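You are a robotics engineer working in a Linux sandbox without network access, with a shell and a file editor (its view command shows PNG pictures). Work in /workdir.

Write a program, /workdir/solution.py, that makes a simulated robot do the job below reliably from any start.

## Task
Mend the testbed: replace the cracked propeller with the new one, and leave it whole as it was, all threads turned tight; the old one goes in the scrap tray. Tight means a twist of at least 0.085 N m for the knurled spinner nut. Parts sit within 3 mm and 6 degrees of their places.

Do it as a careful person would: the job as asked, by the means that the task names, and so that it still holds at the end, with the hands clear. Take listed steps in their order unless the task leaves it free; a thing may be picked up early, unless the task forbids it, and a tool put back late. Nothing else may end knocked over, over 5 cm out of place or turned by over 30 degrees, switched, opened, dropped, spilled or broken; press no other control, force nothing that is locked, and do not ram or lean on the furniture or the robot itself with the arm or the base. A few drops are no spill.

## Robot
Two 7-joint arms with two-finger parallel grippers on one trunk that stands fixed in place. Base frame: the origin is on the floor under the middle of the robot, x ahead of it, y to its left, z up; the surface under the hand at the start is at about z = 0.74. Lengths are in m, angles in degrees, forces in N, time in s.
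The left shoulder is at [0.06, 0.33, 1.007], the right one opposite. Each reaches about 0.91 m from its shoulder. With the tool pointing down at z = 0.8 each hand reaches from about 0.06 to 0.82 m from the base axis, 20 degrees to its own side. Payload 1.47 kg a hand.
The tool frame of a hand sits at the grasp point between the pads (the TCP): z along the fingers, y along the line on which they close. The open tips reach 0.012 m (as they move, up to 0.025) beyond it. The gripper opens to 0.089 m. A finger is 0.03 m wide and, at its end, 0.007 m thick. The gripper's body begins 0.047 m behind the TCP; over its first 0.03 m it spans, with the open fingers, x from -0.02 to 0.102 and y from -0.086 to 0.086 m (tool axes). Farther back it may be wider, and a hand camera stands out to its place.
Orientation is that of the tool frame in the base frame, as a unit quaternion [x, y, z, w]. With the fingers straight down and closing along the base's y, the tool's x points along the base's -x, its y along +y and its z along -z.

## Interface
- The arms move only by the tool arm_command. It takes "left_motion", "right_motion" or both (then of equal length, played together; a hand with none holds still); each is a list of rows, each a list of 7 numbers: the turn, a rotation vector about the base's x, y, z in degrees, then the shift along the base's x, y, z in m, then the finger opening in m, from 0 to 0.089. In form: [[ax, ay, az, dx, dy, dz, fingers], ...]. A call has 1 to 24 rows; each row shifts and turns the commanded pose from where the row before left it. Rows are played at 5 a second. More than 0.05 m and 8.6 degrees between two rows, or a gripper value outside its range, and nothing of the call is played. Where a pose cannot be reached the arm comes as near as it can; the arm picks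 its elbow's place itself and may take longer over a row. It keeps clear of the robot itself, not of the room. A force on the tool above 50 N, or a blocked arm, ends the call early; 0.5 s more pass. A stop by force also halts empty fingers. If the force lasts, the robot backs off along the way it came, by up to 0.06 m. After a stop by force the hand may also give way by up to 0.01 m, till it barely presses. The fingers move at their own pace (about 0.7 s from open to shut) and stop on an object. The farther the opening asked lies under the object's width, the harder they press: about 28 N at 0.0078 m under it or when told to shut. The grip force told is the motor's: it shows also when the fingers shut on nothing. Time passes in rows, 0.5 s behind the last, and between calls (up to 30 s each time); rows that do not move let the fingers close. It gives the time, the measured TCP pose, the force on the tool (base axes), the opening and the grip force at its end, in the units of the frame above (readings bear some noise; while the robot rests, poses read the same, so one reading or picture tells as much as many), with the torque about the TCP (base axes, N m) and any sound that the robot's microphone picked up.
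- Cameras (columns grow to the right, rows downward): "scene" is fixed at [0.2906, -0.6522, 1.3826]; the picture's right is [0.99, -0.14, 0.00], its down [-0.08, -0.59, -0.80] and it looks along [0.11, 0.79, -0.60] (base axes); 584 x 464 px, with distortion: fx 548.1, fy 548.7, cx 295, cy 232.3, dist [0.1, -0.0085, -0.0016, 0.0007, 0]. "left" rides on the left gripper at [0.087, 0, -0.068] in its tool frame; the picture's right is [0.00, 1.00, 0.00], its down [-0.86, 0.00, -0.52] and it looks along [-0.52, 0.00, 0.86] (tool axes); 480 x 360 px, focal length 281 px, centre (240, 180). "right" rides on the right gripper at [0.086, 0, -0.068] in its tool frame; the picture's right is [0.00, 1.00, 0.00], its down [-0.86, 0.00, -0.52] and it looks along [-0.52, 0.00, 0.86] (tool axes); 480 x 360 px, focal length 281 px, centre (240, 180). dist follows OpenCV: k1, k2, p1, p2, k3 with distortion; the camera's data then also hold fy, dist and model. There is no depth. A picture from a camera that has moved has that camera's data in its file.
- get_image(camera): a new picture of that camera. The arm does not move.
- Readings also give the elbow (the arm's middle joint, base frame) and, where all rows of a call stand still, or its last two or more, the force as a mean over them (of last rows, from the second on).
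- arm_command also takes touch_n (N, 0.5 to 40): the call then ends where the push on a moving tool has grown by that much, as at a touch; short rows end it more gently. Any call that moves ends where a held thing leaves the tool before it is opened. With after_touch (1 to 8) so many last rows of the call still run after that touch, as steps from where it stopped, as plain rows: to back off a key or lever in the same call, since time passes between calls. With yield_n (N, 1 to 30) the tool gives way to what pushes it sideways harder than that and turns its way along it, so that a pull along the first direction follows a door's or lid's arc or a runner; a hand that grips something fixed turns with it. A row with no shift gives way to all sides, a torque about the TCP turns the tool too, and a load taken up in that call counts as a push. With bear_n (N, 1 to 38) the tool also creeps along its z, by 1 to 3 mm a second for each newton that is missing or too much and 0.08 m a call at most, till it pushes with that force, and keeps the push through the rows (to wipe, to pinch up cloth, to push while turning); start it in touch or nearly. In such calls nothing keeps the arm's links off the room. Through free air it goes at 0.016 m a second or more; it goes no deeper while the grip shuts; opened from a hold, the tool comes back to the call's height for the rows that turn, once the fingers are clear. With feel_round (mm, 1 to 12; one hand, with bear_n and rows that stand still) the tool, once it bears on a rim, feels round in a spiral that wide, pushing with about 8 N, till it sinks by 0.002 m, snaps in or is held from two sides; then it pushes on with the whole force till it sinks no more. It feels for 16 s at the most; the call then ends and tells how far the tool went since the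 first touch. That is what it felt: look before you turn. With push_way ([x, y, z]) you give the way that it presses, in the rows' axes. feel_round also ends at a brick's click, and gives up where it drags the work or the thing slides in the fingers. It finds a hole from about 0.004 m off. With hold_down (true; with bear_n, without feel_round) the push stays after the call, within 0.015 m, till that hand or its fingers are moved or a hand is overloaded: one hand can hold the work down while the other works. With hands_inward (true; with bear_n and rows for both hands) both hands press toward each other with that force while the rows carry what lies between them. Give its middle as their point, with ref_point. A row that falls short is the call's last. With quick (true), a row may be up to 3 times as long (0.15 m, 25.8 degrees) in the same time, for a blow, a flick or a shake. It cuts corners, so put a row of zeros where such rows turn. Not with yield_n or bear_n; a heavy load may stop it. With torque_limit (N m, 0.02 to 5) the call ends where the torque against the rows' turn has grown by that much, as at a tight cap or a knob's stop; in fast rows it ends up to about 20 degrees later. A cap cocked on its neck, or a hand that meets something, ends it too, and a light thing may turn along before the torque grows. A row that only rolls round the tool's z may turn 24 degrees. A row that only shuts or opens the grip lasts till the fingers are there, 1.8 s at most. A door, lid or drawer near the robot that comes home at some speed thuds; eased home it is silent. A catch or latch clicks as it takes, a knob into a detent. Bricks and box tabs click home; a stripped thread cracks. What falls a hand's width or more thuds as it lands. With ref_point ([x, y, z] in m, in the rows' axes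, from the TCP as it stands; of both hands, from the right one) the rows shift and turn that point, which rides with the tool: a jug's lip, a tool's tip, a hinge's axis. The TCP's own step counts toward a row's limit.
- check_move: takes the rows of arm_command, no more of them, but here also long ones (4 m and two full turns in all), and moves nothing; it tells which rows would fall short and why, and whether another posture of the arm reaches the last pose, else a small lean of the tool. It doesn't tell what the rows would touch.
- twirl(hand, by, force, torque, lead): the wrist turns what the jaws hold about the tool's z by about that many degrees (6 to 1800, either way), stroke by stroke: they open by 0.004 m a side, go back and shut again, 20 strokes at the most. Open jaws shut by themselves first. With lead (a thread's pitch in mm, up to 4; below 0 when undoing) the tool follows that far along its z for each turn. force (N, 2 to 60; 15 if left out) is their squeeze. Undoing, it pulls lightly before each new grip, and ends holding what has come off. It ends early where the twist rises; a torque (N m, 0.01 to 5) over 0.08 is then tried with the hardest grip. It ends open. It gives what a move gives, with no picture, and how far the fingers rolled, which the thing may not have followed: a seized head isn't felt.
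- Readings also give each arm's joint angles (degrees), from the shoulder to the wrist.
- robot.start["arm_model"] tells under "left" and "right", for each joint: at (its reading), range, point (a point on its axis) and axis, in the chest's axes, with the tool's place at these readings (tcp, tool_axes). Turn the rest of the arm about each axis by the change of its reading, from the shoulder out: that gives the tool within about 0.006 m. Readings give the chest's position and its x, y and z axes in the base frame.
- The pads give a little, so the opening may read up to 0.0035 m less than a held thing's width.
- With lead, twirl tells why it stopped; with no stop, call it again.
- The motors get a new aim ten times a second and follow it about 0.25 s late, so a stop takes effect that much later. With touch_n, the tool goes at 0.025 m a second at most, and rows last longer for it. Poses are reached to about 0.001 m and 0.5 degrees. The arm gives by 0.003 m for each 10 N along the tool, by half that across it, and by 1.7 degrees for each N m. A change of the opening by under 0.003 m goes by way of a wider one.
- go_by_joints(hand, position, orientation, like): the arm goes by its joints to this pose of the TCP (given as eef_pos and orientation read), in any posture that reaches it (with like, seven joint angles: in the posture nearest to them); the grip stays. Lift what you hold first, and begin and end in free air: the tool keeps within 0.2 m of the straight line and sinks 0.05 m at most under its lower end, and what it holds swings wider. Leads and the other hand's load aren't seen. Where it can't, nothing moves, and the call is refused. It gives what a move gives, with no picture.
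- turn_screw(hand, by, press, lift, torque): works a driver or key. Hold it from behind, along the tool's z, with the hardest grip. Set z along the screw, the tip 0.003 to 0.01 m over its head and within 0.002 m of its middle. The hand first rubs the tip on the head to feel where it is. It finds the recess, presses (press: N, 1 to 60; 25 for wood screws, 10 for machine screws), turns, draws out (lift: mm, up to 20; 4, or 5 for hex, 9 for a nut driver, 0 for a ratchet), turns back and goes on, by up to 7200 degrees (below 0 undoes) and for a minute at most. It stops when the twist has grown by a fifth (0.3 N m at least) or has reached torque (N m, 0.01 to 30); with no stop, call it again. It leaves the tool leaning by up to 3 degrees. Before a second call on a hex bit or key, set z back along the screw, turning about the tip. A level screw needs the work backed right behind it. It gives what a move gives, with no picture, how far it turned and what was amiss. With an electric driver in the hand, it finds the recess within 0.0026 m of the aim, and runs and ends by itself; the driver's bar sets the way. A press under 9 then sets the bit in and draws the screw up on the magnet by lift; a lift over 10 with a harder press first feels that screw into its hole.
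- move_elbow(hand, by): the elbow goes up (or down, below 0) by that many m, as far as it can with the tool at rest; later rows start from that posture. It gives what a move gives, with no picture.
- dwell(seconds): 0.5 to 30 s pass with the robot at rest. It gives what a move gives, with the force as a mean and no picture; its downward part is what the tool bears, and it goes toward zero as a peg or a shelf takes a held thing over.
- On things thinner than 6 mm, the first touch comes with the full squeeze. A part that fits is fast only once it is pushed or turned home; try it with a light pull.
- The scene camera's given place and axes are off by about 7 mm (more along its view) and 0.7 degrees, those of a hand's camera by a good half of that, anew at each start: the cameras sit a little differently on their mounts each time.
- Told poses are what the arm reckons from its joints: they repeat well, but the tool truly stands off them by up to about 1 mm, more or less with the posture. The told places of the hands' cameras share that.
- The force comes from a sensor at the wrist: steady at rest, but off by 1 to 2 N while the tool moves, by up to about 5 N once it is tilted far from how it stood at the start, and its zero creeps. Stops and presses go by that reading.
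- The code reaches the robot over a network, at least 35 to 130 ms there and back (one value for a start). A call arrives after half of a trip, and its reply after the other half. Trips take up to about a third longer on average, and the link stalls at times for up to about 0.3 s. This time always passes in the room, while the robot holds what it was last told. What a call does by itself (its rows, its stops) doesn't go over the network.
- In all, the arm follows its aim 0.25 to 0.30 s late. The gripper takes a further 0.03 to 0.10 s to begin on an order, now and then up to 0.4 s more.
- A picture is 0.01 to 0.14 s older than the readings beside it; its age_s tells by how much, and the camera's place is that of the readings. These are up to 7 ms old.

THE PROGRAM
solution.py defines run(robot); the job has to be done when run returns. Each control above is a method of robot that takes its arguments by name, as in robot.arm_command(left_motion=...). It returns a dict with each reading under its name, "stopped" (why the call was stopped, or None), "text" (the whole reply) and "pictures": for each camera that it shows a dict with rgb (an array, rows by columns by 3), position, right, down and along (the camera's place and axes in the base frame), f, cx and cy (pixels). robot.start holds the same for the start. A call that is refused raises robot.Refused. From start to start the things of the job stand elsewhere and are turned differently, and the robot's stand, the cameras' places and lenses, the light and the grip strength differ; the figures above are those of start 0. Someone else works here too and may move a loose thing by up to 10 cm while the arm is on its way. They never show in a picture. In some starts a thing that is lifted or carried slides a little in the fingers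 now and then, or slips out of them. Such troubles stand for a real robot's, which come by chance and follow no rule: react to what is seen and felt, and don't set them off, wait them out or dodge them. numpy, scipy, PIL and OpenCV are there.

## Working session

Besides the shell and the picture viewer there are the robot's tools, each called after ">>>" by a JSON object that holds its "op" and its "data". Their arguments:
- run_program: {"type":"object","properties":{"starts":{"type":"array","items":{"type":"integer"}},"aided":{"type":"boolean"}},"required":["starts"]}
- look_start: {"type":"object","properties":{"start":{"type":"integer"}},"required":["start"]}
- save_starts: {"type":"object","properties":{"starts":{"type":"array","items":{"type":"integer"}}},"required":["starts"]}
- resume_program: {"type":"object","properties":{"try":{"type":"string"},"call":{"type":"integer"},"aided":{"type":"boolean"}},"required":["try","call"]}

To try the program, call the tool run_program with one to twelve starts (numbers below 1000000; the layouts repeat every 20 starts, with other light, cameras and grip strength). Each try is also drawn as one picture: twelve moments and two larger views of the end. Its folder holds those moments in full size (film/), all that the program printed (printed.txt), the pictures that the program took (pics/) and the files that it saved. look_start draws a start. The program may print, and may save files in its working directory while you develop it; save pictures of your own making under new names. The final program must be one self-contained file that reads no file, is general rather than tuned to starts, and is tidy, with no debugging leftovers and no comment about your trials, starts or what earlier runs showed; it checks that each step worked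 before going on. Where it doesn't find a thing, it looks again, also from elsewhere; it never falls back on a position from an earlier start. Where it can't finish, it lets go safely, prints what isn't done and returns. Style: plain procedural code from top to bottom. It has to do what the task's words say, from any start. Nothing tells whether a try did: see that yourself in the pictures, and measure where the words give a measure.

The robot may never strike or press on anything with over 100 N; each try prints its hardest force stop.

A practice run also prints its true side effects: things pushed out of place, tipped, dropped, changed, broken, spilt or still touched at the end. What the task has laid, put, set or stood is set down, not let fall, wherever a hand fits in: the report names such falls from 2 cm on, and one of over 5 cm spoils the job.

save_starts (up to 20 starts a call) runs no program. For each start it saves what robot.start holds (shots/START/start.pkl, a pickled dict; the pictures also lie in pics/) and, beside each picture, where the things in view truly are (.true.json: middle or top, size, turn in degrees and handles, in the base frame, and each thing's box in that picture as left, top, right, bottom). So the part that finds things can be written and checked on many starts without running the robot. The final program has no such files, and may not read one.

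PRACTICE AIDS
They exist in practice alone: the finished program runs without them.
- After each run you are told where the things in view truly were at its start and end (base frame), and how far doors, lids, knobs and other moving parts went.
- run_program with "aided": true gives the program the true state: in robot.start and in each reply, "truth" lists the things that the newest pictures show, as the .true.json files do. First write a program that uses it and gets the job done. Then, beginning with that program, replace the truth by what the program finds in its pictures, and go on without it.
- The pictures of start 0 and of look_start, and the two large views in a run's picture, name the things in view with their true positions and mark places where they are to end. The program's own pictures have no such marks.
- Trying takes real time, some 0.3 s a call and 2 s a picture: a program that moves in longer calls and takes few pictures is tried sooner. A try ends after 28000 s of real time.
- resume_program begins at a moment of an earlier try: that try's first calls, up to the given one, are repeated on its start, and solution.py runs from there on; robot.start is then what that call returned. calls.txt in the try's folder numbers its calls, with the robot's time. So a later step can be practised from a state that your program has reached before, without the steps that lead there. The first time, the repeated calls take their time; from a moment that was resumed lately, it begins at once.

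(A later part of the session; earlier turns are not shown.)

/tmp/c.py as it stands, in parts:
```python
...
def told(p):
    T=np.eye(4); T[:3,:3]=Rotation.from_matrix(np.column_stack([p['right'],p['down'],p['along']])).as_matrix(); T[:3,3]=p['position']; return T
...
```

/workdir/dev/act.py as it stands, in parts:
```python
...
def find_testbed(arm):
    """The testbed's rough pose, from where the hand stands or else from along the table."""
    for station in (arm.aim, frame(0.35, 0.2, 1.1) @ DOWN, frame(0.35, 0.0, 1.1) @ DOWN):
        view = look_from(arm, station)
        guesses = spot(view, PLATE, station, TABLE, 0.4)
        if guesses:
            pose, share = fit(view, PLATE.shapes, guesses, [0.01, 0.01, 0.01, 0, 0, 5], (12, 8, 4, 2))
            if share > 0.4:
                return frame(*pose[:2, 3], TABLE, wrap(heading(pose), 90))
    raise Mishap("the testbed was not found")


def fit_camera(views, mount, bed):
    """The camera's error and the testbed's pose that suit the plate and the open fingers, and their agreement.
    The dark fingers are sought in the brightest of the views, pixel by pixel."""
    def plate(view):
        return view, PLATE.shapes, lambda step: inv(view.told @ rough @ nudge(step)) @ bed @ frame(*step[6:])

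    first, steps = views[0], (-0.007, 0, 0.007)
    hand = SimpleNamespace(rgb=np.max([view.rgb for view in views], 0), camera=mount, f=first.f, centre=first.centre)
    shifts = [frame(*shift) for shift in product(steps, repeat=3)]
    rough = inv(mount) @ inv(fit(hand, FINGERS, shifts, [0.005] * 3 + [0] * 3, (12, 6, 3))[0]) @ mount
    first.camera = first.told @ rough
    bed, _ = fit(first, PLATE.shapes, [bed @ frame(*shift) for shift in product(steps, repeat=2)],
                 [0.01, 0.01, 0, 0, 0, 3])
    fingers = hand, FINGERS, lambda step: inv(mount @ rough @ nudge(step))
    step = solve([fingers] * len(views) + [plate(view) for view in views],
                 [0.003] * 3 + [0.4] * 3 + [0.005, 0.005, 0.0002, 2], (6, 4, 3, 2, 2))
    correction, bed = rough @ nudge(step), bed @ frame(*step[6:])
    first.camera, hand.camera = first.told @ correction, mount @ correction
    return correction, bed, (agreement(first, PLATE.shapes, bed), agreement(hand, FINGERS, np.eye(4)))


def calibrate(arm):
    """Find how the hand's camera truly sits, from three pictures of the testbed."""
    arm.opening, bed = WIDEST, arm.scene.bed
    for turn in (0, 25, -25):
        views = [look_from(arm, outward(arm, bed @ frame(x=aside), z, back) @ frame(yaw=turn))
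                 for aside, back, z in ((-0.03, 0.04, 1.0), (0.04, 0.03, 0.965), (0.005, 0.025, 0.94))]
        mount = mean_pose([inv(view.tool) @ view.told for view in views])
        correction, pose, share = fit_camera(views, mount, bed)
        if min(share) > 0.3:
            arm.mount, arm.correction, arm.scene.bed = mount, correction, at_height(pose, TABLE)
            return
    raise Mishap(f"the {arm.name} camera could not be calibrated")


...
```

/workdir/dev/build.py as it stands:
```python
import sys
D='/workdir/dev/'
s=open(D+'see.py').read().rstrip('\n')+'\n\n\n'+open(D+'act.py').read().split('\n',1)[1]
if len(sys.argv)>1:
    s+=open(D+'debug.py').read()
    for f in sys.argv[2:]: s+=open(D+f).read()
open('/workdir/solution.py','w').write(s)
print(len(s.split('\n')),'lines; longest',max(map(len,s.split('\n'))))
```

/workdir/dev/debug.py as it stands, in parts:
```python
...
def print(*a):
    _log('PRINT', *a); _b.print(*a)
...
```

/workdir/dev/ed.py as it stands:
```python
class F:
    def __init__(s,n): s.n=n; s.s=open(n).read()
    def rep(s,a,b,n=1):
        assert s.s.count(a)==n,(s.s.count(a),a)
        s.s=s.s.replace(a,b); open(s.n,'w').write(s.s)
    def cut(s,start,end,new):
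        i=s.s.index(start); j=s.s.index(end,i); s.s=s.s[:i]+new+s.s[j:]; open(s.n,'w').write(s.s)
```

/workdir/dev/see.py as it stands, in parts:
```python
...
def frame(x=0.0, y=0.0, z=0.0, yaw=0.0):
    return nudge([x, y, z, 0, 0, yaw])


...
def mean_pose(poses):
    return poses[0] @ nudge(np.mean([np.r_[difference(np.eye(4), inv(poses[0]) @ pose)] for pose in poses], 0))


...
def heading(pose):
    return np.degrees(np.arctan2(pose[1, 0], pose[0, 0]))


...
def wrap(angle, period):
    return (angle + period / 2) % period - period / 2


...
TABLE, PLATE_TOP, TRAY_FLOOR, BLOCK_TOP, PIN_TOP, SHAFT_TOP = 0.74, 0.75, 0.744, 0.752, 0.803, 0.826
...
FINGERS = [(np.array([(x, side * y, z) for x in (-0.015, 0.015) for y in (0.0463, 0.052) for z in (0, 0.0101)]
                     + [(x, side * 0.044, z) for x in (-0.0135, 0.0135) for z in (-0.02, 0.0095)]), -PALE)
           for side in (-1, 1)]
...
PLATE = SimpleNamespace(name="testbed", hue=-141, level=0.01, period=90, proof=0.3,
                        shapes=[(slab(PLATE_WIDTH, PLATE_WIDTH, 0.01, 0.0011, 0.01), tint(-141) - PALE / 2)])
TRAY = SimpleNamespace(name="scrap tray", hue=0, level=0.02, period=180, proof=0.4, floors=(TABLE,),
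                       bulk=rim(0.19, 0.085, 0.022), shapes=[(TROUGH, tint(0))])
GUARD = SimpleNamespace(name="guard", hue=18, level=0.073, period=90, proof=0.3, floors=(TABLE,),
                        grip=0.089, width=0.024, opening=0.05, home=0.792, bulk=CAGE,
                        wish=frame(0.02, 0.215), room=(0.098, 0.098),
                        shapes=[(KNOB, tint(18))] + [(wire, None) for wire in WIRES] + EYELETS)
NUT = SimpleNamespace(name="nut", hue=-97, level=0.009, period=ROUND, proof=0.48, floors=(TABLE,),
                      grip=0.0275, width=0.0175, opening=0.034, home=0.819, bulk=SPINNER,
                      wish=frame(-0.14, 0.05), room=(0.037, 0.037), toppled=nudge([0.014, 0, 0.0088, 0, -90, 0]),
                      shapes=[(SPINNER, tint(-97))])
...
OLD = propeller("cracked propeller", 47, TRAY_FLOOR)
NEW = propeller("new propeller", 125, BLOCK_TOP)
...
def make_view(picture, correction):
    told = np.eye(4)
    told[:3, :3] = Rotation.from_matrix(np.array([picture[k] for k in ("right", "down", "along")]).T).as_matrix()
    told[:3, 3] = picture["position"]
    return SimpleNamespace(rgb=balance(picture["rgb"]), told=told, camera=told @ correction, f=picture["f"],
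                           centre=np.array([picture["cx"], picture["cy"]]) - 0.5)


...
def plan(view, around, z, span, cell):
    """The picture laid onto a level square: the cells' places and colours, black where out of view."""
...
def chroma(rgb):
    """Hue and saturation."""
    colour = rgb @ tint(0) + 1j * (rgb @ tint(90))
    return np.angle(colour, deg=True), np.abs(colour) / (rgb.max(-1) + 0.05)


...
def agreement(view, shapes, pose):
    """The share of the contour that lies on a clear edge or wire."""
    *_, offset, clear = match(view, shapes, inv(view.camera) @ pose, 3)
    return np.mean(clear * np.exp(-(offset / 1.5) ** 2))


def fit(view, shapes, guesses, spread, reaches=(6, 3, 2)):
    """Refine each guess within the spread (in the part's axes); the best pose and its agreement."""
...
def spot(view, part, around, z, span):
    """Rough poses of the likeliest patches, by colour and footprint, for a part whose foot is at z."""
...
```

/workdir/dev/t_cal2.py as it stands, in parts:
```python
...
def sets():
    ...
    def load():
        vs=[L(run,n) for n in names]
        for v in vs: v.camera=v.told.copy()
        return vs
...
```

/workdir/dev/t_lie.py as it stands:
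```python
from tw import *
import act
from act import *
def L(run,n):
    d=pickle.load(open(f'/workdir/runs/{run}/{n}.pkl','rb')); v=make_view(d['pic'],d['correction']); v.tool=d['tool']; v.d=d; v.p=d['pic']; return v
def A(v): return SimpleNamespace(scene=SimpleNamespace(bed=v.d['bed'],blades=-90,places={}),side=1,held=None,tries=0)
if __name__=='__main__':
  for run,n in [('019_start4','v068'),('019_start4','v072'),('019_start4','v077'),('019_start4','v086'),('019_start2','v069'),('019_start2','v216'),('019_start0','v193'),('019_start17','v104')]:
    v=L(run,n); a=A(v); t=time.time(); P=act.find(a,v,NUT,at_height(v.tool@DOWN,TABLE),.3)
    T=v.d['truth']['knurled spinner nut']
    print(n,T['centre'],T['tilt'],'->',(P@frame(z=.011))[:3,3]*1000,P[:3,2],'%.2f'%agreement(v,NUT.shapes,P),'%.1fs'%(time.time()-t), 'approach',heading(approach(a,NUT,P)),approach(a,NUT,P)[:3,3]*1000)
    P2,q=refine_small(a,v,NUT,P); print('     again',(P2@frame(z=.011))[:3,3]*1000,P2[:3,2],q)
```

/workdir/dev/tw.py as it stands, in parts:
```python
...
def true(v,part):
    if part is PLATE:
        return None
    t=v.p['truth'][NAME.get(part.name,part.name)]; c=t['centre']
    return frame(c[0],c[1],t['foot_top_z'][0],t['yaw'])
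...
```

>>> {"op": "save_starts", "data": {"starts": [260,261,262,263,264,265,266,267,268,269,270,271,272,273,274,275,276,277,278,279]}}

```text
shots/260: start.pkl, pics/000_scene.true.json, pics/000_right.true.json, pics/000_left.true.json
shots/261: start.pkl, pics/000_scene.true.json, pics/000_right.true.json, pics/000_left.true.json
shots/262: start.pkl, pics/000_scene.true.json, pics/000_right.true.json, pics/000_left.true.json
shots/263: start.pkl, pics/000_scene.true.json, pics/000_right.true.json, pics/000_left.true.json
shots/264: start.pkl, pics/000_scene.true.json, pics/000_right.true.json, pics/000_left.true.json
shots/265: start.pkl, pics/000_scene.true.json, pics/000_right.true.json, pics/000_left.true.json
shots/266: start.pkl, pics/000_scene.true.json, pics/000_right.true.json, pics/000_left.true.json
shots/267: start.pkl, pics/000_scene.true.json, pics/000_right.true.json, pics/000_left.true.json
shots/268: start.pkl, pics/000_scene.true.json, pics/000_right.true.json, pics/000_left.true.json
shots/269: start.pkl, pics/000_scene.true.json, pics/000_right.true.json, pics/000_left.true.json
shots/270: start.pkl, pics/000_scene.true.json, pics/000_right.true.json, pics/000_left.true.json
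shots/271: start.pkl, pics/000_scene.true.json, pics/000_right.true.json, pics/000_left.true.json
shots/272: start.pkl, pics/000_scene.true.json, pics/000_right.true.json, pics/000_left.true.json
shots/273: start.pkl, pics/000_scene.true.json, pics/000_right.true.json, pics/000_left.true.json
shots/274: start.pkl, pics/000_scene.true.json, pics/000_right.true.json, pics/000_left.true.json
shots/275: start.pkl, pics/000_scene.true.json, pics/000_right.true.json, pics/000_left.true.json
shots/276: start.pkl, pics/000_scene.true.json, pics/000_right.true.json, pics/000_left.true.json
shots/277: start.pkl, pics/000_scene.true.json, pics/000_right.true.json, pics/000_left.true.json
shots/278: start.pkl, pics/000_scene.true.json, pics/000_right.true.json, pics/000_left.true.json
shots/279: start.pkl, pics/000_scene.true.json, pics/000_right.true.json, pics/000_left.true.json
```

>>> {"op": "save_starts", "data": {"starts": [280,281,282,283,284,285,286,287,288,289,290,291,292,293,294,295,296,297,298,299]}}

```text
shots/280: start.pkl, pics/000_scene.true.json, pics/000_right.true.json, pics/000_left.true.json
shots/281: start.pkl, pics/000_scene.true.json, pics/000_right.true.json, pics/000_left.true.json
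shots/282: start.pkl, pics/000_scene.true.json, pics/000_right.true.json, pics/000_left.true.json
shots/283: start.pkl, pics/000_scene.true.json, pics/000_right.true.json, pics/000_left.true.json
shots/284: start.pkl, pics/000_scene.true.json, pics/000_right.true.json, pics/000_left.true.json
shots/285: start.pkl, pics/000_scene.true.json, pics/000_right.true.json, pics/000_left.true.json
shots/286: start.pkl, pics/000_scene.true.json, pics/000_right.true.json, pics/000_left.true.json
shots/287: start.pkl, pics/000_scene.true.json, pics/000_right.true.json, pics/000_left.true.json
shots/288: start.pkl, pics/000_scene.true.json, pics/000_right.true.json, pics/000_left.true.json
shots/289: start.pkl, pics/000_scene.true.json, pics/000_right.true.json, pics/000_left.true.json
shots/290: start.pkl, pics/000_scene.true.json, pics/000_right.true.json, pics/000_left.true.json
shots/291: start.pkl, pics/000_scene.true.json, pics/000_right.true.json, pics/000_left.true.json
shots/292: start.pkl, pics/000_scene.true.json, pics/000_right.true.json, pics/000_left.true.json
shots/293: start.pkl, pics/000_scene.true.json, pics/000_right.true.json, pics/000_left.true.json
shots/294: start.pkl, pics/000_scene.true.json, pics/000_right.true.json, pics/000_left.true.json
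shots/295: start.pkl, pics/000_scene.true.json, pics/000_right.true.json, pics/000_left.true.json
shots/296: start.pkl, pics/000_scene.true.json, pics/000_right.true.json, pics/000_left.true.json
shots/297: start.pkl, pics/000_scene.true.json, pics/000_right.true.json, pics/000_left.true.json
shots/298: start.pkl, pics/000_scene.true.json, pics/000_right.true.json, pics/000_left.true.json
shots/299: start.pkl, pics/000_scene.true.json, pics/000_right.true.json, pics/000_left.true.json
```

```bash
cd /workdir/dev; cat > t_start.py <<'E'
from t_lie import *
import json,os
from multiprocessing import Pool
def one(s):
    st=pickle.load(open(f'/workdir/shots/{s}/start.pkl','rb')); out=[s]; stats={}
    for h in ('left','right'):
        v=make_view(st['pictures'][h],np.eye(4)); tr=json.load(open(f'/workdir/shots/{s}/pics/000_scene.true.json'))
        tr={t['name']:t for t in (tr if isinstance(tr,list) else tr['things'])}
        c=np.array(tr['wire guard']['centre']); tool=frame(*st[h+'_eef_pos'])
        g=spot(v,PLATE,tool,TABLE,0.4)
        if g:
            pose,q=fit(v,PLATE.shapes,g,[0.01,0.01,0.01,0,0,5],(12,8,4,2)); out.append((h,round(q,2),round(norm(pose[:2,3]-c[:2])*1000,1),round(wrap(heading(pose),90),1)))
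        else: out.append((h,None))
        for name,part,z,r in (('wire guard',GUARD,0.865,.02),('scrap tray',TRAY,0.75,.03),('new propeller',NEW,.757,.04),('cracked propeller',OLD,.807,.06),('wire guard',PLATE,.75,.08),('wire guard',NUT,.83,.02)):
            if name not in tr: continue
            pl,rgb=plan(v,frame(*tr[name]['centre'][:2]),z,r,.001); hue,sat=chroma(rgb); d=wrap(hue-part.hue,360); m=(abs(d)<(17 if part in (OLD,GUARD) else 30))&(sat>.2)&(rgb.max(2)>.05)
            if m.sum()>(40 if part is NUT else 150): stats[h,part.name]=(np.median(d[m]),np.median(sat[m]),np.median(rgb.max(2)[m]))
    return out,stats
if __name__=='__main__':
    S=sorted(int(x) for x in os.listdir('/workdir/shots')); R=Pool(2).map(one,S)
    for o,_ in R:
        l=o[1]
        if l[1] is None or l[1]<.5 or l[2]>9 or abs(l[3])>1.5: print(o)
    for p in (PLATE,GUARD,TRAY,NEW,OLD,NUT):
        a=[(v,o[0],k[0]) for o,st in R for k,v in st.items() if k[1]==p.name]; x=np.array([v for v,_,_ in a])
        print(p.name,len(x),'hue',np.percentile(x[:,0],[0,2,50,98,100]),'sat',np.percentile(x[:,1],[0,2,50]),'val',np.percentile(x[:,2],[0,2,50,100]),'worst',[a[i][1:] for i in np.argsort(-abs(x[:,0]))[:3]])
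E
sleep 100; ls /workdir/shots | wc -l; OMP_NUM_THREADS=1 python3 t_start.py
```

```text
120
[1, ('left', np.float64(0.84), np.float64(11.2), np.float64(0.3)), ('right', np.float64(0.41), np.float64(5.2), np.float64(-0.4))]
[13, ('left', np.float64(0.45), np.float64(7.1), np.float64(-0.1)), ('right', np.float64(0.85), np.float64(3.5), np.float64(-0.5))]
[14, ('left', np.float64(0.48), np.float64(4.2), np.float64(0.3)), ('right', np.float64(0.82), np.float64(9.6), np.float64(0.1))]
[201, ('left', None), ('right', np.float64(0.88), np.float64(3.3), np.float64(-0.3))]
[207, ('left', np.float64(0.49), np.float64(5.7), np.float64(0.1)), ('right', np.float64(0.85), np.float64(5.7), np.float64(0.3))]
[223, ('left', None), ('right', np.float64(0.63), np.float64(3.9), np.float64(0.4))]
[237, ('left', np.float64(0.84), np.float64(9.2), np.float64(-0.0)), ('right', np.float64(0.79), np.float64(6.0), np.float64(0.0))]
[264, ('left', np.float64(0.49), np.float64(9.7), np.float64(-0.5)), ('right', np.float64(0.44), np.float64(11.9), np.float64(-0.1))]
[283, ('left', np.float64(0.4), np.float64(2.6), np.float64(-0.3)), ('right', np.float64(0.76), np.float64(3.5), np.float64(0.3))]
[296, ('left', np.float64(0.36), np.float64(11.0), np.float64(-0.6)), ('right', np.float64(0.87), np.float64(5.3), np.float64(-0.1))]
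testbed 239 hue [-7.31 -6.6  -1.96 -0.64 -0.13] sat [0.25 0.3  0.35] val [0.23 0.27 0.42 0.64] worst [(210, 'left'), (221, 'right'), (16, 'left')]
guard 227 hue [-0.83 -0.33  1.41  6.22  7.15] sat [0.58 0.61 0.67] val [0.5  0.6  0.93 1.46] worst [(247, 'left'), (254, 'left'), (13, 'left')]
scrap tray 230 hue [-1.38 -0.82  0.43  2.54  2.87] sat [0.55 0.56 0.64] val [0.65 0.69 0.85 1.  ] worst [(273, 'left'), (261, 'right'), (1, 'right')]
new propeller 176 hue [-6.06 -3.75  1.4   3.6   4.6 ] sat [0.38 0.4  0.48] val [0.5  0.55 0.74 0.83] worst [(233, 'left'), (261, 'left'), (6, 'right')]
cracked propeller 238 hue [-5.4  -4.47 -2.67 -0.16  1.74] sat [0.37 0.4  0.51] val [0.46 0.48 0.73 1.14] worst [(19, 'left'), (19, 'right'), (279, 'left')]
nut 204 hue [-8.32 -4.52  3.76 16.36 21.54] sat [0.3  0.32 0.44] val [0.22 0.25 0.33 0.56] worst [(261, 'right'), (240, 'right'), (275, 'left')]
```

```bash
cd /workdir/dev; python3 - <<'E'
from ed import F
a=F('act.py')
a.rep('''    return correction, bed, (agreement(first, PLATE.shapes, bed), agreement(hand, FINGERS, np.eye(4)))''','''    return correction, bed, min(agreement(first, PLATE.shapes, bed), agreement(hand, FINGERS, np.eye(4)))''')
a.rep("        if min(share) > 0.3:","        if share > 0.4:")
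E
cat > t_cal4.py <<'E'
from t_cal2 import *
def job(j):
    (s,h),(run,names)=j; vs=[L(run,n) for n in names]
    for v in vs: v.camera=v.told.copy()
    mount=mean_pose([inv(v.tool)@v.told for v in vs]); C,B,q=fit_camera(vs,mount,vs[0].d['bed']); return round(float(q),2)
if __name__=='__main__': print(sorted(Pool(2).map(job,[j for j in sets().items() if j[0][0]>=200])))
E
OMP_NUM_THREADS=1 python3 t_cal4.py; python3 build.py debug
```

```text
[0.51, 0.54, 0.55, 0.55, 0.55, 0.56, 0.56, 0.57, 0.58, 0.58, 0.59, 0.6, 0.6, 0.6, 0.6, 0.61, 0.61, 0.61, 0.61, 0.61, 0.61, 0.61, 0.62, 0.62]
1175 lines; longest 309
```

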